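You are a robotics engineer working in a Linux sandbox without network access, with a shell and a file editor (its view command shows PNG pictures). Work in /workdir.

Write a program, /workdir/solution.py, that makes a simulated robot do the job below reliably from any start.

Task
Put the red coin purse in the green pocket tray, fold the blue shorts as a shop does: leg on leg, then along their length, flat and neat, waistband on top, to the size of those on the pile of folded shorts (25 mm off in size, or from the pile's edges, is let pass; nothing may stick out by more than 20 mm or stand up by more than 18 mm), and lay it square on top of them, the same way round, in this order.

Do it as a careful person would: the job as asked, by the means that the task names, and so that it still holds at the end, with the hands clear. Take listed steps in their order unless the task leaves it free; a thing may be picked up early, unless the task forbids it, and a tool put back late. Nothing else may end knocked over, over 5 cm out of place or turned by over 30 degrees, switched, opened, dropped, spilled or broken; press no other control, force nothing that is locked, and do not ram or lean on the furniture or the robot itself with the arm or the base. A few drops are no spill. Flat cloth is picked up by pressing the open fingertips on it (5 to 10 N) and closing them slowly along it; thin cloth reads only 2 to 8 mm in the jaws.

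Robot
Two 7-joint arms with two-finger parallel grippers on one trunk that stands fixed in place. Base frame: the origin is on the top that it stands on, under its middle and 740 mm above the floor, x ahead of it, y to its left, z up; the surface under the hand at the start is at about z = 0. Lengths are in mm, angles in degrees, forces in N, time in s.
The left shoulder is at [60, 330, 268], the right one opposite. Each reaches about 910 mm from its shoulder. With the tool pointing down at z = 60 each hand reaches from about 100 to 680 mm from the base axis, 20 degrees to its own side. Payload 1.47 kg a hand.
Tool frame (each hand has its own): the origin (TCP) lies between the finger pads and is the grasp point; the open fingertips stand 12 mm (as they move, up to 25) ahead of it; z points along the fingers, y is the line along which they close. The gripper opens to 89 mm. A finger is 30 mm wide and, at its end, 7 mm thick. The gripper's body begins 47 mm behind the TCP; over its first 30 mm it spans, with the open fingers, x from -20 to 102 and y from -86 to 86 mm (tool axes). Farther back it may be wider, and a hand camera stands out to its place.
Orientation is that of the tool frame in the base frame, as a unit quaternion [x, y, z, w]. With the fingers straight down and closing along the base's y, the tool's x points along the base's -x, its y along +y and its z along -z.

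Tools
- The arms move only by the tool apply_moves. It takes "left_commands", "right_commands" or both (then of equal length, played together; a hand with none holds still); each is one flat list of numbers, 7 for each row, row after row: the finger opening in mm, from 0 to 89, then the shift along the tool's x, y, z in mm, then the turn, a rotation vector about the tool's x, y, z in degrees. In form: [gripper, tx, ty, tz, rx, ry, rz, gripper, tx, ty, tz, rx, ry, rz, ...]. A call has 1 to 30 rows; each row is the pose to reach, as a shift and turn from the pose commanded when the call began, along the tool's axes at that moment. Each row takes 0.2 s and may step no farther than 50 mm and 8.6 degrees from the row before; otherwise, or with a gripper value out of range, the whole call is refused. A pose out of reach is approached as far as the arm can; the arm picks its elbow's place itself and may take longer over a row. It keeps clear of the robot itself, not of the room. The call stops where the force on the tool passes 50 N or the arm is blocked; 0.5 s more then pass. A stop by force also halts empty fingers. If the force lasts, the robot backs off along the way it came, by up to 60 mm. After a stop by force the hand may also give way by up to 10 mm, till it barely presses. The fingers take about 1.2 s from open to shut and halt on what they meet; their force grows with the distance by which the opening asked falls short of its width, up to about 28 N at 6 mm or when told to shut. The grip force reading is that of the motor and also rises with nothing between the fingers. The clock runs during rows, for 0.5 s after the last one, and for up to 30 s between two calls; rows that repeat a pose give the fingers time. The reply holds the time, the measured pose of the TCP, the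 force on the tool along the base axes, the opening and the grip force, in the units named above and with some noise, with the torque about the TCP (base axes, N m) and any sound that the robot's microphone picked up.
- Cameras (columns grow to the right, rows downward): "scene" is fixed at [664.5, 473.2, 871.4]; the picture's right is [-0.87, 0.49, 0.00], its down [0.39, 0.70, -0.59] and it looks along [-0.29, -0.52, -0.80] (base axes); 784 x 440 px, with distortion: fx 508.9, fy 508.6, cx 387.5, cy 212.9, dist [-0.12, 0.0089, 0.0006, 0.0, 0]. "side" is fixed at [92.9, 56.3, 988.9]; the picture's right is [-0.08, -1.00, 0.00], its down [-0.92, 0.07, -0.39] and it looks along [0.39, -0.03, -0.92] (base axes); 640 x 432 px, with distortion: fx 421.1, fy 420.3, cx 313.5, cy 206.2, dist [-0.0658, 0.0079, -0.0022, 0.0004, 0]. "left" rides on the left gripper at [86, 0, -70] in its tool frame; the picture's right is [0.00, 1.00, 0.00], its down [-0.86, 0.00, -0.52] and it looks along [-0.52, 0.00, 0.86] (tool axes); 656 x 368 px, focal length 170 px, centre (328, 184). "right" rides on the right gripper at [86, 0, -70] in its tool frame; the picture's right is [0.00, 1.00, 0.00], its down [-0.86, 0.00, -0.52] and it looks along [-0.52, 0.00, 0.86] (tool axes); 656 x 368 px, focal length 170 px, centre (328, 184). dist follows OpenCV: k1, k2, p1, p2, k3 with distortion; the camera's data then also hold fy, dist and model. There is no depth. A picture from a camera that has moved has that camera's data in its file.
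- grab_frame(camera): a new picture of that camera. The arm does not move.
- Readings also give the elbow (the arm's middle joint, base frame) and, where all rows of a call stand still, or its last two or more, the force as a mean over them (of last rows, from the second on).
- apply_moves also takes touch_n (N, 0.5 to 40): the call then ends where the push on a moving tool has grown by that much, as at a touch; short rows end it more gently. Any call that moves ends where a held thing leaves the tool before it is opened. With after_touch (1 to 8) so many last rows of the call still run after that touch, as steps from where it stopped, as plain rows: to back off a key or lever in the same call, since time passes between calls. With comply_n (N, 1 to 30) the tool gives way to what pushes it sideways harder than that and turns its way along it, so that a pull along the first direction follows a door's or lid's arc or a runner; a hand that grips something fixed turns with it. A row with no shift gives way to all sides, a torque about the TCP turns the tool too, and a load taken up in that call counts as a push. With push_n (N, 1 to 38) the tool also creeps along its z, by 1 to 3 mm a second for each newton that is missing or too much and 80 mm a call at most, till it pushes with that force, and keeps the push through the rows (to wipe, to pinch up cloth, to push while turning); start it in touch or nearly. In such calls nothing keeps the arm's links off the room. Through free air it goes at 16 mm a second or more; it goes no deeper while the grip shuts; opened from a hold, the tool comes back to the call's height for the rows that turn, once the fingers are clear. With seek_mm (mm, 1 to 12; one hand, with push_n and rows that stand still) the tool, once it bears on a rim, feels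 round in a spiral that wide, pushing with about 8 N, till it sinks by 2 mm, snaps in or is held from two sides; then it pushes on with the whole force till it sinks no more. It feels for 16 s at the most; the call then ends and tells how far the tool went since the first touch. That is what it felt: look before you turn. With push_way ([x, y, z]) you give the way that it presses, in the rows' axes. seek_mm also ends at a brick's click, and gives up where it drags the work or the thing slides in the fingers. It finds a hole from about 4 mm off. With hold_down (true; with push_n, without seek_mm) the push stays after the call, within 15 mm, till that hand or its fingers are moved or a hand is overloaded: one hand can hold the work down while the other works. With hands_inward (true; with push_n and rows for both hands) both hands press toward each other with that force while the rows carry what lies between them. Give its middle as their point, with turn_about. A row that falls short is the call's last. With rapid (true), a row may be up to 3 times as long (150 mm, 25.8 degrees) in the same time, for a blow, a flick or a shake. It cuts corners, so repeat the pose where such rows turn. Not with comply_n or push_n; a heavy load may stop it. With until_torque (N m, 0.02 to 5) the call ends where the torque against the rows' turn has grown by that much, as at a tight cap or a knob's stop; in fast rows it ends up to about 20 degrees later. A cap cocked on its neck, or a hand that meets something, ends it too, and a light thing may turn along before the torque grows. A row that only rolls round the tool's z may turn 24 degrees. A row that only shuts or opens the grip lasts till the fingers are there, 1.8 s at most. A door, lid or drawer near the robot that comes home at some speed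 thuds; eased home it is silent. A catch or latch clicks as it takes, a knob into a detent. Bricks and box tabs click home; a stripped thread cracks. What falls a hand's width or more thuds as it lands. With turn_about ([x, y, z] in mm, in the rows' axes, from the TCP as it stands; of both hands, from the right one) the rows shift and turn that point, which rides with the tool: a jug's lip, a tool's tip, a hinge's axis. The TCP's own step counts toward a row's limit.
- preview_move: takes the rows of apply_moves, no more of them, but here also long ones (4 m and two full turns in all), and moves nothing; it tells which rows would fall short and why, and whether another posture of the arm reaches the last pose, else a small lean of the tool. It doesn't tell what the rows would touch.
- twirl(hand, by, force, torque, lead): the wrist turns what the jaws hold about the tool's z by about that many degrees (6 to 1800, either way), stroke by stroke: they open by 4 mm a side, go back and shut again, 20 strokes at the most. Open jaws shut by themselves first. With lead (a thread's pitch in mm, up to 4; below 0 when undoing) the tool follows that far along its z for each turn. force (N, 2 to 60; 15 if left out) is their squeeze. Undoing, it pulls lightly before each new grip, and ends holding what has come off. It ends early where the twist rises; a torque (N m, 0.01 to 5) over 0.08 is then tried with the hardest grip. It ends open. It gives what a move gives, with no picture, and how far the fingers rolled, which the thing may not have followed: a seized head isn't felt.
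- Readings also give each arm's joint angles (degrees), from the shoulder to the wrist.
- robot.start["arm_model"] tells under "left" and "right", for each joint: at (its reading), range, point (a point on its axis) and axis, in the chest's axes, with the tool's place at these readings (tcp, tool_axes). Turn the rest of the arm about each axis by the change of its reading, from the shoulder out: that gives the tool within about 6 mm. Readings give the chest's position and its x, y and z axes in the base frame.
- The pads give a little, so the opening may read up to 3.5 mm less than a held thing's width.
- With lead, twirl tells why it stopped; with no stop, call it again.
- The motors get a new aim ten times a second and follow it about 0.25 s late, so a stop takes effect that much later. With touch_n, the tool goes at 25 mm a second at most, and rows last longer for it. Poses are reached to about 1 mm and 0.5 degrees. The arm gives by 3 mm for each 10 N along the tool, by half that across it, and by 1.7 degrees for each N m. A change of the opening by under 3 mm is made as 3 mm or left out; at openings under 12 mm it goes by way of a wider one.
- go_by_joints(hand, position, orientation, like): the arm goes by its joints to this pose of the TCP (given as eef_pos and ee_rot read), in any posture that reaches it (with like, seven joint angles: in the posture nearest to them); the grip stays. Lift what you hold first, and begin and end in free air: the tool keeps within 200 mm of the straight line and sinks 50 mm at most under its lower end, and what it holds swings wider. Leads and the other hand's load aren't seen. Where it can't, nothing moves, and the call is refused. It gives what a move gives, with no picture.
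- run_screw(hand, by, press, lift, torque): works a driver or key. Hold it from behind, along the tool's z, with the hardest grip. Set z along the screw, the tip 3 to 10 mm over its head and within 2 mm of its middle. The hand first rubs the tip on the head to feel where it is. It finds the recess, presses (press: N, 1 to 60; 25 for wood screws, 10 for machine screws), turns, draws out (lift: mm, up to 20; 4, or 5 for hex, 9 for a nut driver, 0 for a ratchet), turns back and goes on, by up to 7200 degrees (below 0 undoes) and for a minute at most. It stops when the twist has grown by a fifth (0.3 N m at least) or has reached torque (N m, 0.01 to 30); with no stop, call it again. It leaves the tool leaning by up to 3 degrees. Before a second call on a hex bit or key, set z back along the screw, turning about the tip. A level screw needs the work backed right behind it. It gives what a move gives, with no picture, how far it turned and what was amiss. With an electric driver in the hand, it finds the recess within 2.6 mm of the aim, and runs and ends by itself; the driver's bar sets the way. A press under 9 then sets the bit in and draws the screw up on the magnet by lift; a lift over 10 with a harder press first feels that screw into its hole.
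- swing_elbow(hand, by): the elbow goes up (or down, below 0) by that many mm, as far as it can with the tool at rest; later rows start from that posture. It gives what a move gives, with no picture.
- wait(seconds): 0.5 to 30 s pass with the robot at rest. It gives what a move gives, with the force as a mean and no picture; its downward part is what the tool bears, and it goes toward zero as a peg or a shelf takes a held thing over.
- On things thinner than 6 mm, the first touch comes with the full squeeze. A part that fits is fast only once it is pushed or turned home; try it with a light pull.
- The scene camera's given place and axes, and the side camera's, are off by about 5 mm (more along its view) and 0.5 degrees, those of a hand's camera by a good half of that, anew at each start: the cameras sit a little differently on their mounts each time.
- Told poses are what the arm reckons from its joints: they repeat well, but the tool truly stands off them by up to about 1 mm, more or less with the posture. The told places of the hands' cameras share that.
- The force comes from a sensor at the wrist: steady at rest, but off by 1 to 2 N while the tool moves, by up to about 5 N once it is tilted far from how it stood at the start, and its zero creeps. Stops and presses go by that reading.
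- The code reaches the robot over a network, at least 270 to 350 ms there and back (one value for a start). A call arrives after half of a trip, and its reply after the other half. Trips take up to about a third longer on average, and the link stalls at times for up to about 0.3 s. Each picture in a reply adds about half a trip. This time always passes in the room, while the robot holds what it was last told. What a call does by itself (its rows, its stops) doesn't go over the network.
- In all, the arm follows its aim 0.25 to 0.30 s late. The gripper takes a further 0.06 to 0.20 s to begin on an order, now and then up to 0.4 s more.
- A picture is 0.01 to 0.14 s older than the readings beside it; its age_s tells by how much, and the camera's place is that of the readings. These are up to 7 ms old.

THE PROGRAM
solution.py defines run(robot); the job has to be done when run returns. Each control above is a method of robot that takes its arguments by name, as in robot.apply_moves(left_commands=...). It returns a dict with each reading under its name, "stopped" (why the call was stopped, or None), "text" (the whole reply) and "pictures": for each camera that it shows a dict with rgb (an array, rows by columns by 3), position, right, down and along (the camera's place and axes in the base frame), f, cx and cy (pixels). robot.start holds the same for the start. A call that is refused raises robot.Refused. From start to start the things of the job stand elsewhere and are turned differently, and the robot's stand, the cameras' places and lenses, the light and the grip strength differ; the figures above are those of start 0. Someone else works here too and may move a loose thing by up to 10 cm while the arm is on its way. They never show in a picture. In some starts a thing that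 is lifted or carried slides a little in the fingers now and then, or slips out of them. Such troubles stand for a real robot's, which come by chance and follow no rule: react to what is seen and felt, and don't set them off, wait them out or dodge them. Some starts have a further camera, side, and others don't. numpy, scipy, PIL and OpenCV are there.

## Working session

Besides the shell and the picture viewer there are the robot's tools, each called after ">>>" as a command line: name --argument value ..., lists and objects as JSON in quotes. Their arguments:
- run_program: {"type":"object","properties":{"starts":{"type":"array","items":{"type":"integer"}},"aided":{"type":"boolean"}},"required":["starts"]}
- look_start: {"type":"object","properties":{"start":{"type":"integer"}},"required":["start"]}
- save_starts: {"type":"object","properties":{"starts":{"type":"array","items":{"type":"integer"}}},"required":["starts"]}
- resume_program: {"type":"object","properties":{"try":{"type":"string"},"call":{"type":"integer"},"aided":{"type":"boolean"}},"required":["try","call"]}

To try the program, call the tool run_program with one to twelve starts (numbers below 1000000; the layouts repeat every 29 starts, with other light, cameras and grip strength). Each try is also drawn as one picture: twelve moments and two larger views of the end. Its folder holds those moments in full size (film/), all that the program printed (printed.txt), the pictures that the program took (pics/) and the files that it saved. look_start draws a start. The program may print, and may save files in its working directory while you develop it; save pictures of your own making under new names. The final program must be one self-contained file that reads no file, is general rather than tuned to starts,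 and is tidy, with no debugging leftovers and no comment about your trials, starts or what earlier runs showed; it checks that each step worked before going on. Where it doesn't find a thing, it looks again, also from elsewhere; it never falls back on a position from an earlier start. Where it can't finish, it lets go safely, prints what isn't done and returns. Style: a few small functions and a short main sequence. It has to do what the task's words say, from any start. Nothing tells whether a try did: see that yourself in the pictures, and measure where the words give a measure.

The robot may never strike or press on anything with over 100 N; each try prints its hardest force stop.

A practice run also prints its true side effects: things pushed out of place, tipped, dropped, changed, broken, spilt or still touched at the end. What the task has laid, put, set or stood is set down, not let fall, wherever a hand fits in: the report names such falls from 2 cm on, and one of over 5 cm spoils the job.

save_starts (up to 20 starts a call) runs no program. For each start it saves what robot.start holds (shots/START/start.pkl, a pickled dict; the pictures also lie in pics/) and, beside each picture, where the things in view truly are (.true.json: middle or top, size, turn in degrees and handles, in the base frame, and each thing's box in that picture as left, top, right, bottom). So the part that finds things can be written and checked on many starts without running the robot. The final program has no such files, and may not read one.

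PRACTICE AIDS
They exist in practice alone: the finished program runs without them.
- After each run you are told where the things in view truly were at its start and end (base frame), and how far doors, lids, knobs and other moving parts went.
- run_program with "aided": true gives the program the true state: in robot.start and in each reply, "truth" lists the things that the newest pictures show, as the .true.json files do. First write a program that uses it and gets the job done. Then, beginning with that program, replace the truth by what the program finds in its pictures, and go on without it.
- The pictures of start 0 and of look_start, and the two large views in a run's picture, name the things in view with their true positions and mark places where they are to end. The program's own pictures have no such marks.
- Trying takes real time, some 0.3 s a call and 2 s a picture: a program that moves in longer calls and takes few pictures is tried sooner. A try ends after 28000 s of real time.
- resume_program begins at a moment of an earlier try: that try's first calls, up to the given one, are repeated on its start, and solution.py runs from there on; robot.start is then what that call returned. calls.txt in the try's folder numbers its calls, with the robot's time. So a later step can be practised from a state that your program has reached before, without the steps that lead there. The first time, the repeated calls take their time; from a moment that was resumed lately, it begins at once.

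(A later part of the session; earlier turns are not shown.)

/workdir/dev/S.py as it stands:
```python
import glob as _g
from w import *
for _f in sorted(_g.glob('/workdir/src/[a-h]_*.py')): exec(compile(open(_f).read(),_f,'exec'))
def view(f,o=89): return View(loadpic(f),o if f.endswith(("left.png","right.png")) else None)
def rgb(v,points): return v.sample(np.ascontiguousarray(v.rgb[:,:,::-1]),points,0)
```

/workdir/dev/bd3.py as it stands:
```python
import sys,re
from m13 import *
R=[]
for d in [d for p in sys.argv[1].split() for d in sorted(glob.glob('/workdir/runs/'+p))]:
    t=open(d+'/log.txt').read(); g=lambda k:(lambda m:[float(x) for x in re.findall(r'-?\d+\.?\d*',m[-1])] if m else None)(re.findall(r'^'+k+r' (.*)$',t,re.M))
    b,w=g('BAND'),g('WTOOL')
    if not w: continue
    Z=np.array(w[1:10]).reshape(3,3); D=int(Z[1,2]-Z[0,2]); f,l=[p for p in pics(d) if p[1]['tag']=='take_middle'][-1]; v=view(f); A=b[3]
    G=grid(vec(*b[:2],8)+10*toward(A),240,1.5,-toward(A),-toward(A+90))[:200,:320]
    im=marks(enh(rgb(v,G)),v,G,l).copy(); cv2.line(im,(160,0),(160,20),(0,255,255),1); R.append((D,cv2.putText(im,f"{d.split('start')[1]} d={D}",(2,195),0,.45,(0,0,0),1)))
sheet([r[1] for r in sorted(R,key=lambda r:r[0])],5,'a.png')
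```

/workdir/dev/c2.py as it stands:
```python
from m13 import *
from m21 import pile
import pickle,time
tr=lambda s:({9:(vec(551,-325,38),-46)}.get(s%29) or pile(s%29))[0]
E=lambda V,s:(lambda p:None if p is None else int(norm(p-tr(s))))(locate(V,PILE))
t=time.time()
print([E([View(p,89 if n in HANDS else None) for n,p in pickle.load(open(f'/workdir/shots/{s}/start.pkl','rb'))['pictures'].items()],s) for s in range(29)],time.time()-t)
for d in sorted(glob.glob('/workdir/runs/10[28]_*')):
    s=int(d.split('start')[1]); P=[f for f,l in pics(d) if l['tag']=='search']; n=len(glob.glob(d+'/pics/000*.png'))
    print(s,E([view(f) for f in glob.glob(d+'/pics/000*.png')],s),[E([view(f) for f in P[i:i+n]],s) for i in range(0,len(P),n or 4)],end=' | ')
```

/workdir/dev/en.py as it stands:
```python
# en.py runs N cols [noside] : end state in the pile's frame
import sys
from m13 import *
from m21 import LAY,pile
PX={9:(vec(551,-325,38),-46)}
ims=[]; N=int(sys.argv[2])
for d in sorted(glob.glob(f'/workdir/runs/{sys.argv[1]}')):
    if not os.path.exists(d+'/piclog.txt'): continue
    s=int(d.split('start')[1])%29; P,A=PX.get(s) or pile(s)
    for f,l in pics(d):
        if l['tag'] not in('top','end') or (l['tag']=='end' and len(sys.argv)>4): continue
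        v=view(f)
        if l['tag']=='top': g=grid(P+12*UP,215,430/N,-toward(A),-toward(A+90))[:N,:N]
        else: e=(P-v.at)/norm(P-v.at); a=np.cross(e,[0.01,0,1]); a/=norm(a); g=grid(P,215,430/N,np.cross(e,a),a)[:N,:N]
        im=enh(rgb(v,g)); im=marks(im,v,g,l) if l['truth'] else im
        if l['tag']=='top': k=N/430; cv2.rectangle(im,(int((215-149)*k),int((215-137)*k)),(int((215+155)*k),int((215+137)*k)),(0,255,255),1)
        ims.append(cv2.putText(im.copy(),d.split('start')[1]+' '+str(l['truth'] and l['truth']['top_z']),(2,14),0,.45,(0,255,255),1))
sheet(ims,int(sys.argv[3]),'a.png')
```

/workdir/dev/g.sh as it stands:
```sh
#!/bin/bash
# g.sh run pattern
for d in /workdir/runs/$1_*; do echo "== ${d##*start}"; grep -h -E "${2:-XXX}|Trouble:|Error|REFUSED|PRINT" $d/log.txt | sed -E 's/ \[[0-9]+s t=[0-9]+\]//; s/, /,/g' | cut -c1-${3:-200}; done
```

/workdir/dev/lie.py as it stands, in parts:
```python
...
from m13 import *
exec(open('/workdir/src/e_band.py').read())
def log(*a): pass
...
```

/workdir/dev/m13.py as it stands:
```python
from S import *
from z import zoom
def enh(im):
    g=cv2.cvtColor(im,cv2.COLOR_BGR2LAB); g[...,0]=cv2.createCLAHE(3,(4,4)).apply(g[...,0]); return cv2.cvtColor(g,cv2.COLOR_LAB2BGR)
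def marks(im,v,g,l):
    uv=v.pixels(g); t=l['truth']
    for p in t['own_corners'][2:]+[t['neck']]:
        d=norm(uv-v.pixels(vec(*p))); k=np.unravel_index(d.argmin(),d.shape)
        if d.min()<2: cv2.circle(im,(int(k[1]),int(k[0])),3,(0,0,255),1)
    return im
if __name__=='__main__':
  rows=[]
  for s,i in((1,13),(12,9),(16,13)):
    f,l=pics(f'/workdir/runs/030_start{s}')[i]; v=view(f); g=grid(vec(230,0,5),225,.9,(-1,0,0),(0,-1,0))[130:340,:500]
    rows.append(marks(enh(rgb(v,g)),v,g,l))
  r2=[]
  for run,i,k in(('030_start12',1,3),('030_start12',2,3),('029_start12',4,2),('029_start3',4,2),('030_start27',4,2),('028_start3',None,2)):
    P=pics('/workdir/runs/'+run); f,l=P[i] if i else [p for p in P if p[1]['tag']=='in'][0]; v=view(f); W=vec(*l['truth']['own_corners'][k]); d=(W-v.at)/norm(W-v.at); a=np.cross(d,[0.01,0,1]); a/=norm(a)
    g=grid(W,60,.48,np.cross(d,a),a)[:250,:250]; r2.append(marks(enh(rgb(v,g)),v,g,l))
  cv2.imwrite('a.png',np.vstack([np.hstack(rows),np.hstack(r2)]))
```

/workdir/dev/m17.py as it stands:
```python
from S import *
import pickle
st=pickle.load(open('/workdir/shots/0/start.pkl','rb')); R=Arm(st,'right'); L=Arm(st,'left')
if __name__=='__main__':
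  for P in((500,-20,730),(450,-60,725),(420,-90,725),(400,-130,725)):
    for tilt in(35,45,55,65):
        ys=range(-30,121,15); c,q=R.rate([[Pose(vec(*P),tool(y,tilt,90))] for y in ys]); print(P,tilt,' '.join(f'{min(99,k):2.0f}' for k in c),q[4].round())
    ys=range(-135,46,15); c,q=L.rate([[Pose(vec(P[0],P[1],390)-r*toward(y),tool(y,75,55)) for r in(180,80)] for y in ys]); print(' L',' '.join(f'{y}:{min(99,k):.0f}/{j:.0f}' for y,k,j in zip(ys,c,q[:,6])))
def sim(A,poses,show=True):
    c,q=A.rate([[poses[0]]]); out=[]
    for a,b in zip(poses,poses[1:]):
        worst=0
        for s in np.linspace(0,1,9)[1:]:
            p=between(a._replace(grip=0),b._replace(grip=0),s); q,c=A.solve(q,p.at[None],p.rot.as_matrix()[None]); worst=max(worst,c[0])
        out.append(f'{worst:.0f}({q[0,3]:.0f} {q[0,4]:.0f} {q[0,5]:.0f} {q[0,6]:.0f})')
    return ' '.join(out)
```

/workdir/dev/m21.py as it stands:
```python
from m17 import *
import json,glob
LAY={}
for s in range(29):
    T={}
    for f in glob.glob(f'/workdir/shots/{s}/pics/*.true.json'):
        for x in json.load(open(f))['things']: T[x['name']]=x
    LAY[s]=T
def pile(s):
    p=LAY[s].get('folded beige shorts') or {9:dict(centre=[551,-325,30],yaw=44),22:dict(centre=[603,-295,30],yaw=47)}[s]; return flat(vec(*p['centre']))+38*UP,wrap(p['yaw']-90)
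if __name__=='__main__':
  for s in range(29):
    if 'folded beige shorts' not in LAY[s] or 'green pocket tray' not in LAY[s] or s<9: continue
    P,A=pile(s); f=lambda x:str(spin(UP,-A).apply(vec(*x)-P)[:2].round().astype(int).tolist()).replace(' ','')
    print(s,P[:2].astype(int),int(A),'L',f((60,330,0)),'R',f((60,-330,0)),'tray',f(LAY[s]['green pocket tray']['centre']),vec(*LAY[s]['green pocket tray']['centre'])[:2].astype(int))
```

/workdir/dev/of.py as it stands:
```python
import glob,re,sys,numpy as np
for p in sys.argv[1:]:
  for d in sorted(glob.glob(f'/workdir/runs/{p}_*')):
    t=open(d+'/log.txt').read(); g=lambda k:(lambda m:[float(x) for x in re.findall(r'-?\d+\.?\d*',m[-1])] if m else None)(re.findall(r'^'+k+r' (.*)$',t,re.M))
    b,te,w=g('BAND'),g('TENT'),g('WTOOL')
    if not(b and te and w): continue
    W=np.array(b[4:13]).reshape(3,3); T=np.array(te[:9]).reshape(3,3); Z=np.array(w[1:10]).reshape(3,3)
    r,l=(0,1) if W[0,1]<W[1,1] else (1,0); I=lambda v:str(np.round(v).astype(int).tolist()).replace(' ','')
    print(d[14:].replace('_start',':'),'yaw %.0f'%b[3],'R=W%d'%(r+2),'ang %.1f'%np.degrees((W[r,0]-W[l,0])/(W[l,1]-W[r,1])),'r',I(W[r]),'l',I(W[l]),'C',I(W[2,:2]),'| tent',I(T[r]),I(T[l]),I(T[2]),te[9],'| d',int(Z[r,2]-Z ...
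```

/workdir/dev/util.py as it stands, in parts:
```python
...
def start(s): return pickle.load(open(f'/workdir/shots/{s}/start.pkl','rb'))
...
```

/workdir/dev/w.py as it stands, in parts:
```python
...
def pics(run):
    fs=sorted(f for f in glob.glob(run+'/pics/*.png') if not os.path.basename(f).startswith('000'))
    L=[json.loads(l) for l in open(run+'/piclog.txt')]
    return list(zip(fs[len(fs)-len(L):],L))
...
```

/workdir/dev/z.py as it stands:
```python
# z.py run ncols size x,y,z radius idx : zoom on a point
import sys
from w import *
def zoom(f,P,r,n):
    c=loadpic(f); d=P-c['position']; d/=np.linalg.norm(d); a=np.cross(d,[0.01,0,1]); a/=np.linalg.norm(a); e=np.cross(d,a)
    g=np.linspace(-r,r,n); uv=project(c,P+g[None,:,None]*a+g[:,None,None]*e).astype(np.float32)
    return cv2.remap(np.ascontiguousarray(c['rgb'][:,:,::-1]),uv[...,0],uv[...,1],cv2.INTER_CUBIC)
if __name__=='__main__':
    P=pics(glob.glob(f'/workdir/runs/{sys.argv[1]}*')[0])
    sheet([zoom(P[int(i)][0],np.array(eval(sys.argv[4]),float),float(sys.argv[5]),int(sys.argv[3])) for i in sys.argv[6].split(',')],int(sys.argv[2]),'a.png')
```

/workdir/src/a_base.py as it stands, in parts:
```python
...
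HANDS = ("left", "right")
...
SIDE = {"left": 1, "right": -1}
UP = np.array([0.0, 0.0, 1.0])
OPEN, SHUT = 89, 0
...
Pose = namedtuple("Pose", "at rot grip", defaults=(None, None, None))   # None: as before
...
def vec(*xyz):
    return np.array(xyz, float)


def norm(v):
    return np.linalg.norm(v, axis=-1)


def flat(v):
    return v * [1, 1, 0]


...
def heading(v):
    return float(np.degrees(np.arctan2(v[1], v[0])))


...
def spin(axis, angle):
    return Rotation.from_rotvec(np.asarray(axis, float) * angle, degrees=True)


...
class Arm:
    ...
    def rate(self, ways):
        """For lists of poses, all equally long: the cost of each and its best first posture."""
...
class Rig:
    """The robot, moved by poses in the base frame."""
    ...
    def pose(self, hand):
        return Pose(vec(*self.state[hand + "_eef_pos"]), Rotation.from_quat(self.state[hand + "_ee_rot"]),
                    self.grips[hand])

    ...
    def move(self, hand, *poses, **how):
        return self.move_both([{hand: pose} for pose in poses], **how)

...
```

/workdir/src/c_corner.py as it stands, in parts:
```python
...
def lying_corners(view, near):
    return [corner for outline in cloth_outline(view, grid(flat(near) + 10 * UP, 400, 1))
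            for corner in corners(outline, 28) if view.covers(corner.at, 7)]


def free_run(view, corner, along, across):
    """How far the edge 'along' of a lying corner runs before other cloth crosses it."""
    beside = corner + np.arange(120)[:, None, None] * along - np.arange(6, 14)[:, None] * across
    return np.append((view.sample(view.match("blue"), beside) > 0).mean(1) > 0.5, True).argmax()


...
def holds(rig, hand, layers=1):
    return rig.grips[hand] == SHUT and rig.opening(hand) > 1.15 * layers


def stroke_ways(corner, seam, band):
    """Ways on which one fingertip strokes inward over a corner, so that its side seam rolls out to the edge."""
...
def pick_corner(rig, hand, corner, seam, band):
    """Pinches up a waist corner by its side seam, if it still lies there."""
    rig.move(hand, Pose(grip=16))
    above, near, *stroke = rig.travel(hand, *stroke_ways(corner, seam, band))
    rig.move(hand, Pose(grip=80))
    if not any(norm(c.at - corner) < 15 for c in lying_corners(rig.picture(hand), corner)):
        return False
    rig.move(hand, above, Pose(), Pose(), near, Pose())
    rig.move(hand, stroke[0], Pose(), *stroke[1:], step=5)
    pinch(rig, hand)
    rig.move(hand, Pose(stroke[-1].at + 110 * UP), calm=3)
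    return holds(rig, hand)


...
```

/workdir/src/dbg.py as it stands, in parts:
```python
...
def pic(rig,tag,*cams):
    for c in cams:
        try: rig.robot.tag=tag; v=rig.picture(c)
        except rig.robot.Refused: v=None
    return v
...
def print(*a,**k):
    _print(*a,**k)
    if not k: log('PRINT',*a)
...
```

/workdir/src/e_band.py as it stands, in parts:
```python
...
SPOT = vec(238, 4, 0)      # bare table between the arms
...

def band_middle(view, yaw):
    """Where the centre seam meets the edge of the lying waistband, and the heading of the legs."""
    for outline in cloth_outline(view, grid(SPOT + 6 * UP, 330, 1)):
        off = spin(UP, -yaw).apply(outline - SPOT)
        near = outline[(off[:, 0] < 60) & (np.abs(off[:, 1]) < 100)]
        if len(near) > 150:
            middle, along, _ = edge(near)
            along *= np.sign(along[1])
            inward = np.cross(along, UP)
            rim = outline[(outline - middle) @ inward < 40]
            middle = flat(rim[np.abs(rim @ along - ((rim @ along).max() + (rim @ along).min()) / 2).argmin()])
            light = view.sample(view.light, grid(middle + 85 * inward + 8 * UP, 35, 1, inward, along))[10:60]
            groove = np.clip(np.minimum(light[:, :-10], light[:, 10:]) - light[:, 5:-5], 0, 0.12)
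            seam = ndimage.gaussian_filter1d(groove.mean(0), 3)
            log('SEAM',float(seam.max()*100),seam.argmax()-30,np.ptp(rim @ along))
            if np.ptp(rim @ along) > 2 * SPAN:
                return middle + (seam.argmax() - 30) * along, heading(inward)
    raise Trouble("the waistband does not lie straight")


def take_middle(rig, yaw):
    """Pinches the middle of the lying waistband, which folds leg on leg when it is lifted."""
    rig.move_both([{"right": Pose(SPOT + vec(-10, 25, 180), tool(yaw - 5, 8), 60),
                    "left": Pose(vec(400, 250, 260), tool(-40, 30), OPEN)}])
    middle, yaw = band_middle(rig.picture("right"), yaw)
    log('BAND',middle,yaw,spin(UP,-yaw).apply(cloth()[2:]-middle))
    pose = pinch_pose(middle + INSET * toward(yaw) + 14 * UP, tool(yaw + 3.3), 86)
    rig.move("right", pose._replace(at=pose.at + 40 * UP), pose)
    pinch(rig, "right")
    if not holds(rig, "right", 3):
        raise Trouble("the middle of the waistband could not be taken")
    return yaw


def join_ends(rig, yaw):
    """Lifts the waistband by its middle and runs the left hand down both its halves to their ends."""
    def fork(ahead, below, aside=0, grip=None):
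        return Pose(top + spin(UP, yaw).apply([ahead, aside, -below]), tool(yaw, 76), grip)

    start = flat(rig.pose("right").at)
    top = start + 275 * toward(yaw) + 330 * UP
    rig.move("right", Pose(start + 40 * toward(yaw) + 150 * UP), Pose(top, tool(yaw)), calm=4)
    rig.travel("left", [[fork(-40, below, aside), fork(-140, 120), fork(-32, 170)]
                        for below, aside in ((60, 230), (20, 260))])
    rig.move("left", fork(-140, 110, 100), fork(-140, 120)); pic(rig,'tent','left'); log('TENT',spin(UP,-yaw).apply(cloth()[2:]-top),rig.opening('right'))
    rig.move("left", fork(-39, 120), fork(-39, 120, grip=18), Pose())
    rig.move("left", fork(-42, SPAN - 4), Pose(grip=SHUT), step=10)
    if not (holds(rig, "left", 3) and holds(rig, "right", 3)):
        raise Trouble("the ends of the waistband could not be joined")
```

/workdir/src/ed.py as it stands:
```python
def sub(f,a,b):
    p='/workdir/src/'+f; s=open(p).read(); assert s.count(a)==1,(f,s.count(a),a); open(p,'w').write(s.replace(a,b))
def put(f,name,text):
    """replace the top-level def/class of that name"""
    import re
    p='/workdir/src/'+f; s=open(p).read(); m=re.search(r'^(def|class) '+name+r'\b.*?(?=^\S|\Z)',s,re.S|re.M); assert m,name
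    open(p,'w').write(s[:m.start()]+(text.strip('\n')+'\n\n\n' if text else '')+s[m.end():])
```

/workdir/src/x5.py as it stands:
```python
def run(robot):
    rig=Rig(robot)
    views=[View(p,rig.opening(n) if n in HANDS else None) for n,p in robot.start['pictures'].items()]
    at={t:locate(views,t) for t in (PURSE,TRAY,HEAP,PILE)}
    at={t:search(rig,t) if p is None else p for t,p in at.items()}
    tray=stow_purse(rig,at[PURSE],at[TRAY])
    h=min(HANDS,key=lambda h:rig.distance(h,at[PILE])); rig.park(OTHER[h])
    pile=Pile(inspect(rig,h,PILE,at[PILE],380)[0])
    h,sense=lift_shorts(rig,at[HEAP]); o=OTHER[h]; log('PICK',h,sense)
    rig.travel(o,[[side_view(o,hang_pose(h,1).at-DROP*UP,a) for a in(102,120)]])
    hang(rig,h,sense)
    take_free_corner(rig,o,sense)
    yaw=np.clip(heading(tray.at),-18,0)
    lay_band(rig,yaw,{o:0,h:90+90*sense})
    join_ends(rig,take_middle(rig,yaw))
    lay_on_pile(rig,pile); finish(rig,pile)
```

```bash
cd /workdir/dev; sed -i 's/22:dict(centre=\[603,-295,30\],yaw=47)}\[s\]/22:dict(centre=[603,-295,30],yaw=47)}.get(s,dict(centre=[690,-235,30],yaw=45))/' m21.py; python3 c2.py; python3 -c "
from m21 import *
for s in range(29): P,A=pile(s); print(s,P[:2].astype(int),int(A),np.array(LAY[s]['green pocket tray']['centre'][:2],int),'folded beige shorts' in LAY[s] and '' ,end=' | ')"
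```

```text
[17, 21, 71, 8, 27, 13, 0, 10, 5, 9, 19, 19, 21, 9, 12, 1, 33, 49, 17, 4, 18, 0, 6, 3, 20, 71, 9, 8, 7] 25.3503520488739
29 8 [] | 30 15 [] | 32 3 [] | 33 22 [] | 34 33 [] | 35 21 [] | 36 8 [] | 37 29 [] | 39 93 [] | 45 11 [] | 51 34 [] | 56 22 [] | 58 31 [] | 59 16 [] | 60 3 [] | 61 5 [] | 62 13 [] | 64 8 [] | 65 11 [] | 66 20 [] | 67 13 [12, 13, 17] | 68 2 [] | 69 16 [10, 9] | 70 17 [] | 0 [619 225] 1 [364 203]  | 1 [517 -83] -46 [370 121]  | 2 [ 599 -144] -40 [438  50]  | 3 [ 655 -358] -47 [ 454 -200]  | 4 [ 664 -282] -41 [521 -79]  | 5 [619 233] 0 [370 157]  | 6 [ 582 -308] -43 [ 374 -154]  | 7 [ 586 -278] -45 [422 -88]  | 8 [ 635 -178] -45 [415 -25]  | 9 [ 551 -325] -46 [ 370 -146] False | 10 [ 632 -239] -43 [ 441 -101]  | 11 [ 580 -292] -41 [ 377 -142]  | 12 [ 666 -202] -42 [463 -66]  | 13 [ 655 -219] -44 [471 -53]  | 14 [617 209] 1 [382 175]  | 15 [ 562 -313] -45 [ 392 -136]  | 16 [422 592] 49 [238 429]  | 17 [ 519 -139] -42 [370  65]  | 18 [625 218] 2 [373 196]  | 19 [ 571 -310] -44 [ 383 -159]  | 20 [ 596 -276] -47 [ 377 -142]  | 21 [ 653 -359] -41 [ 498 -175]  | 22 [ 603 -295] -43 [ 429 -101] False | 23 [617 227] 2 [383 177]  | 24 [ 600 -291] -42 [ 411 -134]  | 25 [ 690 -235] -45 [ 471 -113] False | 26 [ 582 -220] -44 [437 -25]  | 27 [ 502 -516] -91 [ 468 -261]  | 28 [ 636 -254] -43 [475 -46]  | 
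```

```bash
cd /workdir/dev; cat > c3.py <<'E'
from m13 import *
from m21 import LAY
import pickle
class R: start=dict(pickle.load(open('/workdir/shots/0/start.pkl','rb')))
rig=Rig(R); K=list(product((0, 22, -22, 40, -40), (44, 30, 15, 0, -15, -28, -42)))
v=view(pics('/workdir/runs/108_start59')[7][0]); c=lying_corners(v,vec(208,-336,0))[0]; band,seam=min((c.before,c.after),(c.after,c.before),key=lambda e:free_run(v,c.at,*e)); print(c.at,heading(seam),heading(band))
ang=lambda s:(lambda o:heading(vec(*o[3])-o[2]))(LAY[s]['blue shorts']['own_corners'])
for s in (1,17,26,27,2,9,16,0):
    r=spin(UP,ang(s)-ang(1)); W=vec(*LAY[s]['blue shorts']['own_corners'][3]); ways,costs=stroke_ways(W,r.apply(seam),r.apply(band)); print(s,W[:2],int(heading(r.apply(seam))),end=' ')
    for h in HANDS:
        st=rig.arms[h].rate(ways)[0]; print(h,[(K[i],int(st[i])) for i in np.argsort(st+costs)[:4] if st[i]<110],end=' ')
    print()
E
python3 c3.py; grep -l "PICK left" ../runs/*/log.txt; grep -h -E "^#(28|30|35)" ../runs/108_start59/log.txt
```

```text
[ 198.03432265 -334.96662886   10.        ] -83.9169964867515 7.947581868854621
1 [ 208. -336.] -83 left [((-40, 44), 34), ((0, 30), 57), ((-22, 44), 54), ((0, 15), 56)] right [((-22, 44), 15), ((-40, 44), 15), ((0, 44), 36), ((0, -42), 14)] 
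17 [ 169. -453.] -75 left [((-40, 30), 43), ((-40, 44), 48), ((-22, 30), 64), ((0, 30), 85)] right [((0, -28), 4), ((-22, -28), 2), ((0, -15), 22), ((-40, -28), 3)] 
26 [ 210. -494.] -90 left [((-22, 44), 10), ((0, 44), 42), ((22, 44), 68)] right [((0, -15), 1), ((-22, 44), 11), ((0, 0), 8), ((-40, 44), 5)] 
27 [  80. -483.] -136 left [] right [((-40, 44), 9), ((0, -28), 11), ((-22, -42), 4), ((0, -42), 16)] 
2 [ 237. -455.] -82 left [((-22, 30), 3), ((-40, 44), 1), ((-22, 44), 11), ((0, 30), 24)] right [((0, -15), 1), ((-22, 44), 10), ((-40, 44), 5), ((-40, 30), 3)] 
9 [ 171. -597.] -75 left [] right [((0, 0), 2), ((-22, 30), 6), ((-40, 44), 2), ((0, 30), 20)] 
16 [737. 212.] 12 left [((0, 44), 4), ((0, 30), 3), ((0, 15), 0), ((22, 44), 2)] right [] 
0 [ 592. -266.] -25 left [((0, 44), 3), ((0, 30), 0), ((22, 44), 1), ((-22, 44), 5)] right [((0, 44), 2), ((0, 30), 3), ((0, 15), 2), ((-22, 44), 1)] 
../runs/102_start45/log.txt
#28 [53s t=54] pick_corner* R(213 -336 138) o=15.6 F(0 -0 -0) q(-1 -39 42 166 -7 78 135) 
#30 [55s t=56] pick_corner* R(215 -335 138) o=15.6 F(0 -0 0) q(-24 -37 54 160 1 80 137) 
#35 [77s t=67] pick_corner R(230 -324 38) o=42.8 F(-1 -0 -0) q(-43 2 69 158 -24 63 170) 
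```

```bash
cd /workdir/src; python3 - <<'E'
from ed import *
sub('c_corner.py','''    rig.move(hand, Pose(stroke[-1].at + 110 * UP), calm=3)
    return holds(rig, hand)''','''    rig.move(hand, Pose(stroke[-1].at + 50 * UP), Pose(), calm=3)
    if not holds(rig, hand):
        rig.move(hand, Pose(stroke[1].at), Pose(grip=40), Pose(), Pose(above.at), Pose(grip=OPEN), step=20)
    return holds(rig, hand)''')
sub('c_corner.py','1.15 * layers','0.3 + 1.1 * layers')
sub('e_band.py','def band_middle(','''def smooth_out(rig, yaw, tray):
    """Strokes one leg outward, away from the tray: a ruck next to the centre seam would skew the fold."""
    def beside(hand, ahead, out, height):
        return Pose(SPOT + spin(UP, yaw).apply([ahead, out * SIDE[hand], height]))

    hand = "left" if norm(beside("left", 140, 170, 0).at - tray.at) > 125 else "right"
    rig.move(hand, beside(hand, 140, 170, 130), beside(hand, 140, 170, 85))
    if rig.move(hand, beside(hand, 140, 170, 20), step=5, touch_n=2):
        rig.move(hand, beside(hand, 110, 250, rig.pose(hand).at[2]), step=15)
    rig.move(hand, Pose(flat(rig.pose(hand).at) + 150 * UP))


def band_middle(''')
sub('e_band.py','''pose.at + 40 * UP), pose)
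''','''pose.at + 40 * UP), pose); pic(rig,'pin','right')
''')
sub('x5.py','    join_ends(','    smooth_out(rig,yaw,tray)\n    join_ends(')
E
./mk x5.py
```

```text
(no output)
```

>>> run_program --starts '[87,88,89,90,93,95,96,100,104,111,112,113]' --aided true

```text
start 87: the program ran to its end; ended at 249 s after 121 calls; force stops 0; side effects: none; picture: runs/124_start87/film.png
truly, at the start (base frame, mm): red coin purse middle [443.0, -11.0, 10.0], turned 171.0 degrees; din dish top [364.0, 203.0, 4.0], turned 165.0 degrees; blue shorts middle [676.0, -215.0, 34.0], its own corners (two of the hem, then the upper outer ends) [[723.0, -214.0, 1.0], [683.0, -90.0, 1.0], [582.0, -116.0, 5.0], [592.0, -266.0, 2.0]], the middle of its top edge [638.0, -146.0, 1.0], 18% lying open; green pocket tray middle [364.0, 203.0, 11.0], turned 165.0 degrees; folded beige shorts middle [619.0, 225.0, 30.0], turned 91.0 degrees; folded grey shorts middle [638.0, 239.0, 14.0], turned 88.0 degrees
truly, at the end (base frame, mm): red coin purse middle [362.0, 205.0, 14.0], turned -105.0 degrees; din dish top [364.0, 203.0, 4.0], turned 165.0 degrees; blue shorts middle [621.0, 218.0, 51.0], its own corners (two of the hem, then the upper outer ends) [[585.0, 394.0, 31.0], [620.0, 362.0, 41.0], [482.0, 252.0, 51.0], [449.0, 240.0, 20.0]], the middle of its top edge [485.0, 73.0, 51.0], 32% lying open; folded beige shorts middle [619.0, 225.0, 30.0], turned 91.0 degrees; folded grey shorts middle [638.0, 239.0, 14.0], turned 88.0 degrees; linen board middle [621.0, 229.0, 3.0], turned 90.0 degrees; green pocket tray middle [364.0, 203.0, 11.0], turned 165.0 degrees

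start 88: the program ran to its end; ended at 263 s after 131 calls; force stops 0; side effects: none; picture: runs/124_start88/film.png
truly, at the start (base frame, mm): red coin purse middle [208.0, -128.0, 10.0], turned 142.0 degrees; din dish top [370.0, 121.0, 4.0], turned 149.0 degrees; blue shorts middle [295.0, -381.0, 34.0], its own corners (two of the hem, then the upper outer ends) [[320.0, -421.0, 1.0], [405.0, -323.0, 1.0], [331.0, -250.0, 6.0], [208.0, -336.0, 2.0]], the middle of its top edge [334.0, -313.0, 1.0], 18% lying open; folded beige shorts middle [517.0, -83.0, 30.0], turned 44.0 degrees; green pocket tray middle [370.0, 121.0, 11.0], turned 149.0 degrees; folded grey shorts middle [539.0, -88.0, 14.0], turned 41.0 degrees; linen board middle [522.0, -82.0, 3.0], turned 43.0 degrees
truly, at the end (base frame, mm): red coin purse middle [373.0, 125.0, 14.0], turned 60.0 degrees; din dish top [370.0, 121.0, 4.0], turned 149.0 degrees; blue shorts middle [522.0, -60.0, 54.0], its own corners (two of the hem, then the upper outer ends) [[544.0, 63.0, 41.0], [658.0, 55.0, 2.0], [434.0, 57.0, 50.0], [437.0, 42.0, 31.0]], the middle of its top edge [316.0, -73.0, 47.0], 29% lying open; folded beige shorts middle [517.0, -83.0, 30.0], turned 44.0 degrees; folded grey shorts middle [539.0, -88.0, 14.0], turned 41.0 degrees; linen board middle [522.0, -82.0, 3.0], turned 43.0 degrees; green pocket tray middle [370.0, 121.0, 11.0], turned 149.0 degrees

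start 89: the program ran to its end; ended at 275 s after 133 calls; force stops 0; side effects: none; picture: runs/124_start89/film.png
truly, at the start (base frame, mm): red coin purse middle [323.0, -221.0, 10.0], turned 144.0 degrees; din dish top [438.0, 50.0, 4.0], turned 126.0 degrees; blue shorts middle [325.0, -497.0, 34.0], its own corners (two of the hem, then the upper outer ends) [[351.0, -536.0, 1.0], [434.0, -436.0, 1.0], [357.0, -365.0, 5.0], [237.0, -455.0, 2.0]], the middle of its top edge [362.0, -428.0, 1.0], 18% lying open; green pocket tray middle [438.0, 50.0, 11.0], turned 126.0 degrees; folded beige shorts middle [599.0, -144.0, 30.0], turned 50.0 degrees; folded grey shorts middle [620.0, -147.0, 14.0], turned 48.0 degrees; linen board middle [604.0, -142.0, 3.0], turned 49.0 degrees
truly, at the end (base frame, mm): red coin purse middle [437.0, 50.0, 14.0], turned -145.0 degrees; din dish top [438.0, 50.0, 4.0], turned 126.0 degrees; blue shorts middle [597.0, -165.0, 51.0], its own corners (two of the hem, then the upper outer ends) [[637.0, -5.0, 50.0], [671.0, -36.0, 40.0], [515.0, -30.0, 53.0], [521.0, -21.0, 38.0]], the middle of its top edge [400.0, -155.0, 43.0], 30% lying open; folded beige shorts middle [599.0, -143.0, 30.0], turned 50.0 degrees; folded grey shorts middle [620.0, -147.0, 14.0], turned 48.0 degrees; linen board middle [604.0, -142.0, 3.0], turned 49.0 degrees; green pocket tray middle [438.0, 50.0, 11.0], turned 126.0 degrees

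start 90: the program ran to its end; ended at 235 s after 109 calls; force stops 0; side effects: none; picture: runs/124_start90/film.png
truly, at the start (base frame, mm): red coin purse middle [383.0, -444.0, 10.0], turned 132.0 degrees; din dish top [454.0, -200.0, 4.0], turned 131.0 degrees; blue shorts middle [416.0, -709.0, 34.0], its own corners (two of the hem, then the upper outer ends) [[444.0, -746.0, 1.0], [520.0, -640.0, 1.0], [440.0, -575.0, 5.0], [325.0, -671.0, 2.0]], the middle of its top edge [448.0, -638.0, 1.0], 18% lying open; green pocket tray middle [454.0, -200.0, 11.0], turned 131.0 degrees
truly, at the end (base frame, mm): red coin purse middle [453.0, -201.0, 14.0], turned -139.0 degrees; din dish top [454.0, -200.0, 4.0], turned 131.0 degrees; blue shorts middle [642.0, -362.0, 56.0], its own corners (two of the hem, then the upper outer ends) [[683.0, -238.0, 40.0], [778.0, -254.0, 27.0], [576.0, -235.0, 54.0], [595.0, -236.0, 44.0]], the middle of its top edge [450.0, -357.0, 49.0], 30% lying open; folded beige shorts middle [655.0, -358.0, 30.0], turned 43.0 degrees; folded grey shorts middle [677.0, -365.0, 14.0], turned 41.0 degrees; linen board middle [660.0, -357.0, 3.0], turned 42.0 degrees; green pocket tray middle [454.0, -200.0, 11.0], turned 131.0 degrees

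start 93: the program ran to its end; ended at 235 s after 109 calls; force stops 0; side effects: none; picture: runs/124_start93/film.png
truly, at the start (base frame, mm): red coin purse middle [308.0, -361.0, 10.0], turned 161.0 degrees; din dish top [374.0, -154.0, 4.0], turned 164.0 degrees; blue shorts middle [297.0, -616.0, 34.0], its own corners (two of the hem, then the upper outer ends) [[309.0, -661.0, 1.0], [420.0, -594.0, 1.0], [371.0, -502.0, 5.0], [228.0, -547.0, 2.0]], the middle of its top edge [355.0, -563.0, 1.0], 18% lying open; green pocket tray middle [374.0, -154.0, 11.0], turned 164.0 degrees; folded beige shorts middle [582.0, -308.0, 30.0], turned 47.0 degrees; folded grey shorts middle [605.0, -311.0, 14.0], turned 44.0 degrees; linen board middle [586.0, -307.0, 3.0], turned 46.0 degrees
truly, at the end (base frame, mm): red coin purse middle [374.0, -156.0, 14.0], turned -106.0 degrees; din dish top [374.0, -154.0, 4.0], turned 164.0 degrees; blue shorts middle [575.0, -330.0, 50.0], its own corners (two of the hem, then the upper outer ends) [[643.0, -161.0, 50.0], [666.0, -206.0, 39.0], [506.0, -198.0, 54.0], [491.0, -186.0, 37.0]], the middle of its top edge [375.0, -325.0, 48.0], 32% lying open; folded beige shorts middle [582.0, -308.0, 30.0], turned 47.0 degrees; folded grey shorts middle [605.0, -311.0, 14.0], turned 44.0 degrees; linen board middle [586.0, -307.0, 3.0], turned 46.0 degrees; green pocket tray middle [374.0, -154.0, 11.0], turned 164.0 degrees

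start 95: the program ran to its end; ended at 232 s after 108 calls; force stops 0; side effects: none; picture: runs/124_start95/film.png
truly, at the start (base frame, mm): red coin purse middle [338.0, -187.0, 10.0], turned 138.0 degrees; din dish top [415.0, -25.0, 4.0], turned 104.0 degrees; blue shorts middle [322.0, -496.0, 34.0], its own corners (two of the hem, then the upper outer ends) [[337.0, -541.0, 1.0], [442.0, -464.0, 1.0], [386.0, -377.0, 5.0], [247.0, -432.0, 2.0]], the middle of its top edge [375.0, -439.0, 1.0], 18% lying open; green pocket tray middle [415.0, -25.0, 11.0], turned 104.0 degrees; folded beige shorts middle [635.0, -178.0, 30.0], turned 45.0 degrees; folded grey shorts middle [659.0, -182.0, 14.0], turned 42.0 degrees; linen board middle [640.0, -177.0, 3.0], turned 44.0 degrees
truly, at the end (base frame, mm): red coin purse middle [411.0, -23.0, 14.0], turned -166.0 degrees; din dish top [415.0, -25.0, 4.0], turned 104.0 degrees; blue shorts middle [636.0, -182.0, 53.0], its own corners (two of the hem, then the upper outer ends) [[691.0, -19.0, 39.0], [696.0, -81.0, 42.0], [566.0, -55.0, 54.0], [561.0, -41.0, 39.0]], the middle of its top edge [433.0, -176.0, 52.0], 29% lying open; folded beige shorts middle [635.0, -178.0, 30.0], turned 45.0 degrees; folded grey shorts middle [658.0, -182.0, 14.0], turned 42.0 degrees; linen board middle [640.0, -177.0, 3.0], turned 44.0 degrees; green pocket tray middle [415.0, -25.0, 11.0], turned 104.0 degrees

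start 96: the program ran to its end; ended at 253 s after 120 calls; force stops 0; side effects: none; picture: runs/124_start96/film.png
truly, at the start (base frame, mm): red coin purse middle [280.0, -371.0, 10.0], turned 152.0 degrees; din dish top [370.0, -146.0, 4.0], turned 143.0 degrees; blue shorts middle [264.0, -629.0, 34.0], its own corners (two of the hem, then the upper outer ends) [[294.0, -665.0, 1.0], [364.0, -555.0, 1.0], [279.0, -494.0, 5.0], [171.0, -597.0, 2.0]], the middle of its top edge [292.0, -556.0, 1.0], 18% lying open; green pocket tray middle [370.0, -146.0, 11.0], turned 143.0 degrees; folded beige shorts middle [551.0, -325.0, 30.0], turned 44.0 degrees; linen board middle [556.0, -324.0, 3.0], turned 42.0 degrees; folded grey shorts middle [573.0, -331.0, 14.0], turned 41.0 degrees
truly, at the end (base frame, mm): red coin purse middle [369.0, -144.0, 14.0], turned -127.0 degrees; din dish top [370.0, -146.0, 4.0], turned 143.0 degrees; blue shorts middle [561.0, -314.0, 54.0], its own corners (two of the hem, then the upper outer ends) [[650.0, -216.0, 42.0], [670.0, -213.0, 15.0], [479.0, -195.0, 53.0], [485.0, -189.0, 36.0]], the middle of its top edge [352.0, -305.0, 40.0], 28% lying open; folded beige shorts middle [551.0, -324.0, 30.0], turned 44.0 degrees; folded grey shorts middle [573.0, -331.0, 14.0], turned 41.0 degrees; linen board middle [556.0, -323.0, 3.0], turned 42.0 degrees; green pocket tray middle [370.0, -146.0, 11.0], turned 143.0 degrees

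start 100: the program ran to its end; ended at 229 s after 108 calls; force stops 0; side effects: none; picture: runs/124_start100/film.png
truly, at the start (base frame, mm): red coin purse middle [415.0, -291.0, 10.0], turned 158.0 degrees; din dish top [471.0, -53.0, 4.0], turned 143.0 degrees; blue shorts middle [437.0, -523.0, 34.0], its own corners (two of the hem, then the upper outer ends) [[461.0, -562.0, 1.0], [547.0, -464.0, 1.0], [472.0, -391.0, 6.0], [349.0, -478.0, 2.0]], the middle of its top edge [476.0, -455.0, 1.0], 18% lying open; green pocket tray middle [471.0, -53.0, 11.0], turned 143.0 degrees; folded beige shorts middle [655.0, -219.0, 30.0], turned 46.0 degrees; folded grey shorts middle [678.0, -222.0, 14.0], turned 44.0 degrees
truly, at the end (base frame, mm): red coin purse middle [472.0, -57.0, 14.0], turned -127.0 degrees; din dish top [471.0, -53.0, 4.0], turned 143.0 degrees; blue shorts middle [647.0, -235.0, 52.0], its own corners (two of the hem, then the upper outer ends) [[697.0, -81.0, 51.0], [745.0, -117.0, 40.0], [570.0, -98.0, 51.0], [577.0, -94.0, 39.0]], the middle of its top edge [453.0, -215.0, 45.0], 30% lying open; folded beige shorts middle [655.0, -219.0, 30.0], turned 46.0 degrees; folded grey shorts middle [678.0, -222.0, 14.0], turned 44.0 degrees; linen board middle [660.0, -218.0, 3.0], turned 45.0 degrees; green pocket tray middle [471.0, -53.0, 11.0], turned 143.0 degrees

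start 104: the program ran to its end; ended at 242 s after 112 calls; force stops 0; side effects: none; picture: runs/124_start104/film.png
truly, at the start (base frame, mm): red coin purse middle [237.0, -163.0, 10.0], turned 149.0 degrees; din dish top [370.0, 65.0, 4.0], turned 125.0 degrees; blue shorts middle [262.0, -485.0, 34.0], its own corners (two of the hem, then the upper outer ends) [[292.0, -520.0, 1.0], [362.0, -411.0, 1.0], [278.0, -350.0, 5.0], [169.0, -453.0, 2.0]], the middle of its top edge [291.0, -412.0, 1.0], 18% lying open; folded beige shorts middle [519.0, -139.0, 30.0], turned 48.0 degrees; green pocket tray middle [370.0, 65.0, 11.0], turned 125.0 degrees; folded grey shorts middle [541.0, -143.0, 14.0], turned 45.0 degrees; linen board middle [524.0, -138.0, 3.0], turned 46.0 degrees
truly, at the end (base frame, mm): red coin purse middle [372.0, 67.0, 14.0], turned -145.0 degrees; din dish top [370.0, 65.0, 4.0], turned 125.0 degrees; blue shorts middle [532.0, -119.0, 53.0], its own corners (two of the hem, then the upper outer ends) [[579.0, -13.0, 40.0], [650.0, 7.0, -1.0], [453.0, -8.0, 58.0], [441.0, -13.0, 37.0]], the middle of its top edge [331.0, -134.0, 52.0], 29% lying open; folded beige shorts middle [519.0, -139.0, 30.0], turned 48.0 degrees; folded grey shorts middle [541.0, -142.0, 14.0], turned 45.0 degrees; linen board middle [524.0, -138.0, 3.0], turned 46.0 degrees; green pocket tray middle [370.0, 65.0, 11.0], turned 125.0 degrees

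start 111: the program ran to its end; ended at 244 s after 109 calls; force stops 0; side effects: none; picture: runs/124_start111/film.png
truly, at the start (base frame, mm): red coin purse middle [326.0, -329.0, 10.0], turned 165.0 degrees; din dish top [411.0, -134.0, 4.0], turned 137.0 degrees; blue shorts middle [296.0, -627.0, 34.0], its own corners (two of the hem, then the upper outer ends) [[323.0, -665.0, 1.0], [402.0, -562.0, 1.0], [324.0, -494.0, 5.0], [206.0, -587.0, 2.0]], the middle of its top edge [331.0, -557.0, 1.0], 18% lying open; green pocket tray middle [411.0, -134.0, 11.0], turned 137.0 degrees; folded beige shorts middle [600.0, -291.0, 30.0], turned 48.0 degrees; folded grey shorts middle [623.0, -294.0, 14.0], turned 45.0 degrees
truly, at the end (base frame, mm): red coin purse middle [410.0, -132.0, 14.0], turned -133.0 degrees; din dish top [412.0, -133.0, 4.0], turned 137.0 degrees; blue shorts middle [600.0, -299.0, 50.0], its own corners (two of the hem, then the upper outer ends) [[674.0, -134.0, 31.0], [664.0, -189.0, 39.0], [522.0, -178.0, 50.0], [512.0, -163.0, 30.0]], the middle of its top edge [402.0, -303.0, 44.0], 32% lying open; folded beige shorts middle [600.0, -291.0, 30.0], turned 48.0 degrees; folded grey shorts middle [623.0, -294.0, 14.0], turned 45.0 degrees; linen board middle [605.0, -289.0, 3.0], turned 46.0 degrees; green pocket tray middle [412.0, -133.0, 11.0], turned 137.0 degrees

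start 112: the program ran to its end; ended at 232 s after 109 calls; force stops 0; side effects: none; picture: runs/124_start112/film.png
truly, at the start (base frame, mm): red coin purse middle [386.0, -302.0, 10.0], turned 113.0 degrees; din dish top [471.0, -113.0, 4.0], turned 142.0 degrees; blue shorts middle [425.0, -581.0, 34.0], its own corners (two of the hem, then the upper outer ends) [[456.0, -615.0, 1.0], [523.0, -504.0, 1.0], [437.0, -445.0, 5.0], [331.0, -551.0, 2.0]], the middle of its top edge [451.0, -507.0, 1.0], 18% lying open; green pocket tray middle [471.0, -113.0, 11.0], turned 142.0 degrees
truly, at the end (base frame, mm): red coin purse middle [470.0, -113.0, 14.0], turned 52.0 degrees; din dish top [471.0, -113.0, 4.0], turned 142.0 degrees; blue shorts middle [692.0, -258.0, 52.0], its own corners (two of the hem, then the upper outer ends) [[756.0, -113.0, 47.0], [795.0, -154.0, 40.0], [616.0, -123.0, 50.0], [612.0, -110.0, 26.0]], the middle of its top edge [488.0, -243.0, 45.0], 30% lying open; folded beige shorts middle [698.0, -250.0, 30.0], turned 47.0 degrees; folded grey shorts middle [722.0, -253.0, 14.0], turned 44.0 degrees; linen board middle [703.0, -248.0, 3.0], turned 46.0 degrees; green pocket tray middle [471.0, -113.0, 11.0], turned 142.0 degrees

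start 113: the program ran to its end; ended at 304 s after 148 calls; force stops 0; side effects: din purse was dropped, not set down; red coin purse was let fall 9 cm into its place; picture: runs/124_start113/film.png
truly, at the start (base frame, mm): red coin purse middle [324.0, -287.0, 10.0], turned 124.0 degrees; din dish top [437.0, -25.0, 4.0], turned 126.0 degrees; blue shorts middle [291.0, -549.0, 34.0], its own corners (two of the hem, then the upper outer ends) [[311.0, -591.0, 1.0], [407.0, -504.0, 1.0], [342.0, -423.0, 5.0], [210.0, -494.0, 2.0]], the middle of its top edge [338.0, -486.0, 1.0], 18% lying open; green pocket tray middle [437.0, -25.0, 11.0], turned 126.0 degrees
truly, at the end (base frame, mm): red coin purse middle [437.0, -24.0, 14.0], turned 35.0 degrees; din dish top [436.0, -26.0, 4.0], turned 126.0 degrees; blue shorts middle [585.0, -228.0, 50.0], its own corners (two of the hem, then the upper outer ends) [[666.0, -64.0, 47.0], [665.0, -124.0, 39.0], [506.0, -103.0, 50.0], [495.0, -86.0, 29.0]], the middle of its top edge [381.0, -225.0, 44.0], 32% lying open; folded beige shorts middle [582.0, -220.0, 30.0], turned 46.0 degrees; folded grey shorts middle [606.0, -223.0, 14.0], turned 44.0 degrees; linen board middle [587.0, -219.0, 3.0], turned 45.0 degrees; green pocket tray middle [436.0, -26.0, 11.0], turned 126.0 degrees
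Trying the purse again: stopped in row 15 (right hand): the held thing left the tool; the commanded pose is now the measured one
```

```bash
cd /workdir/dev; ./g.sh 124 "^(END|CRASH)" 130 | paste -sd' ' | sed 's/== /\n/g'; python3 of.py 124 | sed 's/R=W3 //; s/^124://'; python3 bd3.py '124_*'; cp a.png b.png; python3 en.py '124_*' 200 8 x; cat > vs.py <<'E'
import cv2,numpy as np
a,b=cv2.imread('a.png'),cv2.imread('b.png'); W=max(a.shape[1],b.shape[1]); cv2.imwrite('a.png',np.vstack([np.pad(i,((0,0),(0,W-i.shape[1]),(0,0))) for i in(b,a)]))
E
python3 vs.py
```

```text
100 END [[-69,127,13],[-10,135,2],[-149,27,13],[-146,35,1],[-151,-139,7]] box [-150,-156] [133,127] top 81.0 
104 END [[-42,138,2],[-3,201,-39],[-138,56,20],[-143,44,-1],[-142,-119,14]] box [-143,-128] [141,212] top 93.0 
111 END [[-52,167,-7],[-22,121,1],[-133,31,12],[-150,35,-8],[-134,-142,6]] box [-132,-144] [115,173] top 83.0 
112 END [[-53,138,9],[4,136,2],[-146,34,12],[-158,40,-12],[-154,-142,7]] box [-154,-153] [131,143] top 77.0 
113 PRINT Trying the purse again: stopped in row 15 (right hand): the held thing left the tool; the commanded pose is now the measured #38 look REFUSED it found no way there; nothing moved right [150,-488,182] [-107,-78,13,174,36,89,-104] END [[-50,173,9],[-9,129,1],[-137,33,12],[-157,37,-9],[-142,-142,6]] box [-140,-145] [128,174] top 81.0 
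87 END [[-30,175,-7],[5,143,3],[-134,34,13],[-167,23,-18],[-133,-145,13]] box [-137,-151] [108,190] top 83.0 
88 END [[-84,123,3],[1,200,-36],[-156,40,12],[-143,31,-7],[-144,-136,9]] box [-144,-136] [119,175] top 98.0 
89 END [[-63,130,12],[-17,128,2],[-140,31,15],[-141,42,0],[-146,-138,5]] box [-145,-145] [140,130] top 82.0 
90 END [[-75,105,2],[1,164,-11],[-149,27,16],[-135,41,6],[-143,-148,11]] box [-143,-148] [118,151] top 94.0 
93 END [[-58,151,12],[-10,134,1],[-132,30,16],[-151,28,-1],[-139,-153,10]] box [-139,-153] [133,151] top 79.0 
95 END [[-72,154,1],[-25,114,4],[-135,40,16],[-149,46,1],[-143,-140,14]] box [-143,-140] [116,154] top 91.0 
96 END [[-11,145,4],[0,162,-23],[-143,35,15],[-143,43,-2],[-149,-133,2]] box [-149,-138] [144,184] top 99.0
100 yaw -8 ang 0.2 r [-9,-188,14] l [-10,188,5] C [-7,-7] | tent [-45,-44,-175] [-59,7,-176] [-45,-4,1] 5.4 | d 4 -4
104 yaw 6 ang -0.5 r [-6,-176,20] l [-3,195,8] C [-1,8] | tent [-57,-20,-168] [-50,23,-189] [-38,5,-8] 7.5 | d -12 10
111 yaw -10 ang 0.0 r [1,-185,17] l [1,188,5] C [-3,-5] | tent [-56,-26,-179] [-50,21,-179] [-41,2,-1] 7.9 | d -17 -8
112 yaw -13 ang 0.6 r [-6,-193,17] l [-10,187,5] C [-3,-5] | tent [-51,-53,-181] [-58,5,-181] [-41,-2,4] 8.1 | d -16 -4
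113 yaw 2 ang 1.4 r [-5,-179,16] l [-14,189,5] C [-4,-4] | tent [-60,-38,-167] [-55,29,-177] [-41,-2,1] 8.4 | d -20 -1
87 yaw -1 ang -1.4 r [-6,-186,12] l [3,195,11] C [0,7] | tent [-68,-38,-170] [-45,29,-182] [-29,9,-2] 6.0 | d -35 8
88 yaw 5 ang -1.8 r [-2,-168,18] l [9,187,8] C [-3,1] | tent [-48,-22,-168] [-61,27,-177] [-39,5,7] 7.6 | d 10 14
89 yaw 4 ang 3.5 r [2,-176,23] l [-20,188,5] C [-5,-6] | tent [-49,-19,-175] [-47,28,-182] [-46,-3,0] 9.9 | d 0 -5
90 yaw -13 ang 0.2 r [-13,-183,16] l [-14,187,9] C [-7,4] | tent [-46,-22,-185] [-62,13,-177] [-43,7,3] 8.5 | d 12 -6
93 yaw -13 ang -0.2 r [-6,-187,15] l [-5,191,7] C [-4,1] | tent [-53,-37,-174] [-46,18,-182] [-38,4,5] 6.4 | d -15 -1
95 yaw 3 ang -2.1 r [-19,-176,14] l [-6,187,8] C [-4,1] | tent [-53,-32,-180] [-49,21,-180] [-39,8,4] 8.0 | d -14 -6
96 yaw -12 ang -0.3 r [-4,-176,14] l [-2,189,7] C [-4,-5] | tent [-64,-12,-175] [-47,33,-179] [-42,-2,0] 8.0 | d -3 -2
```

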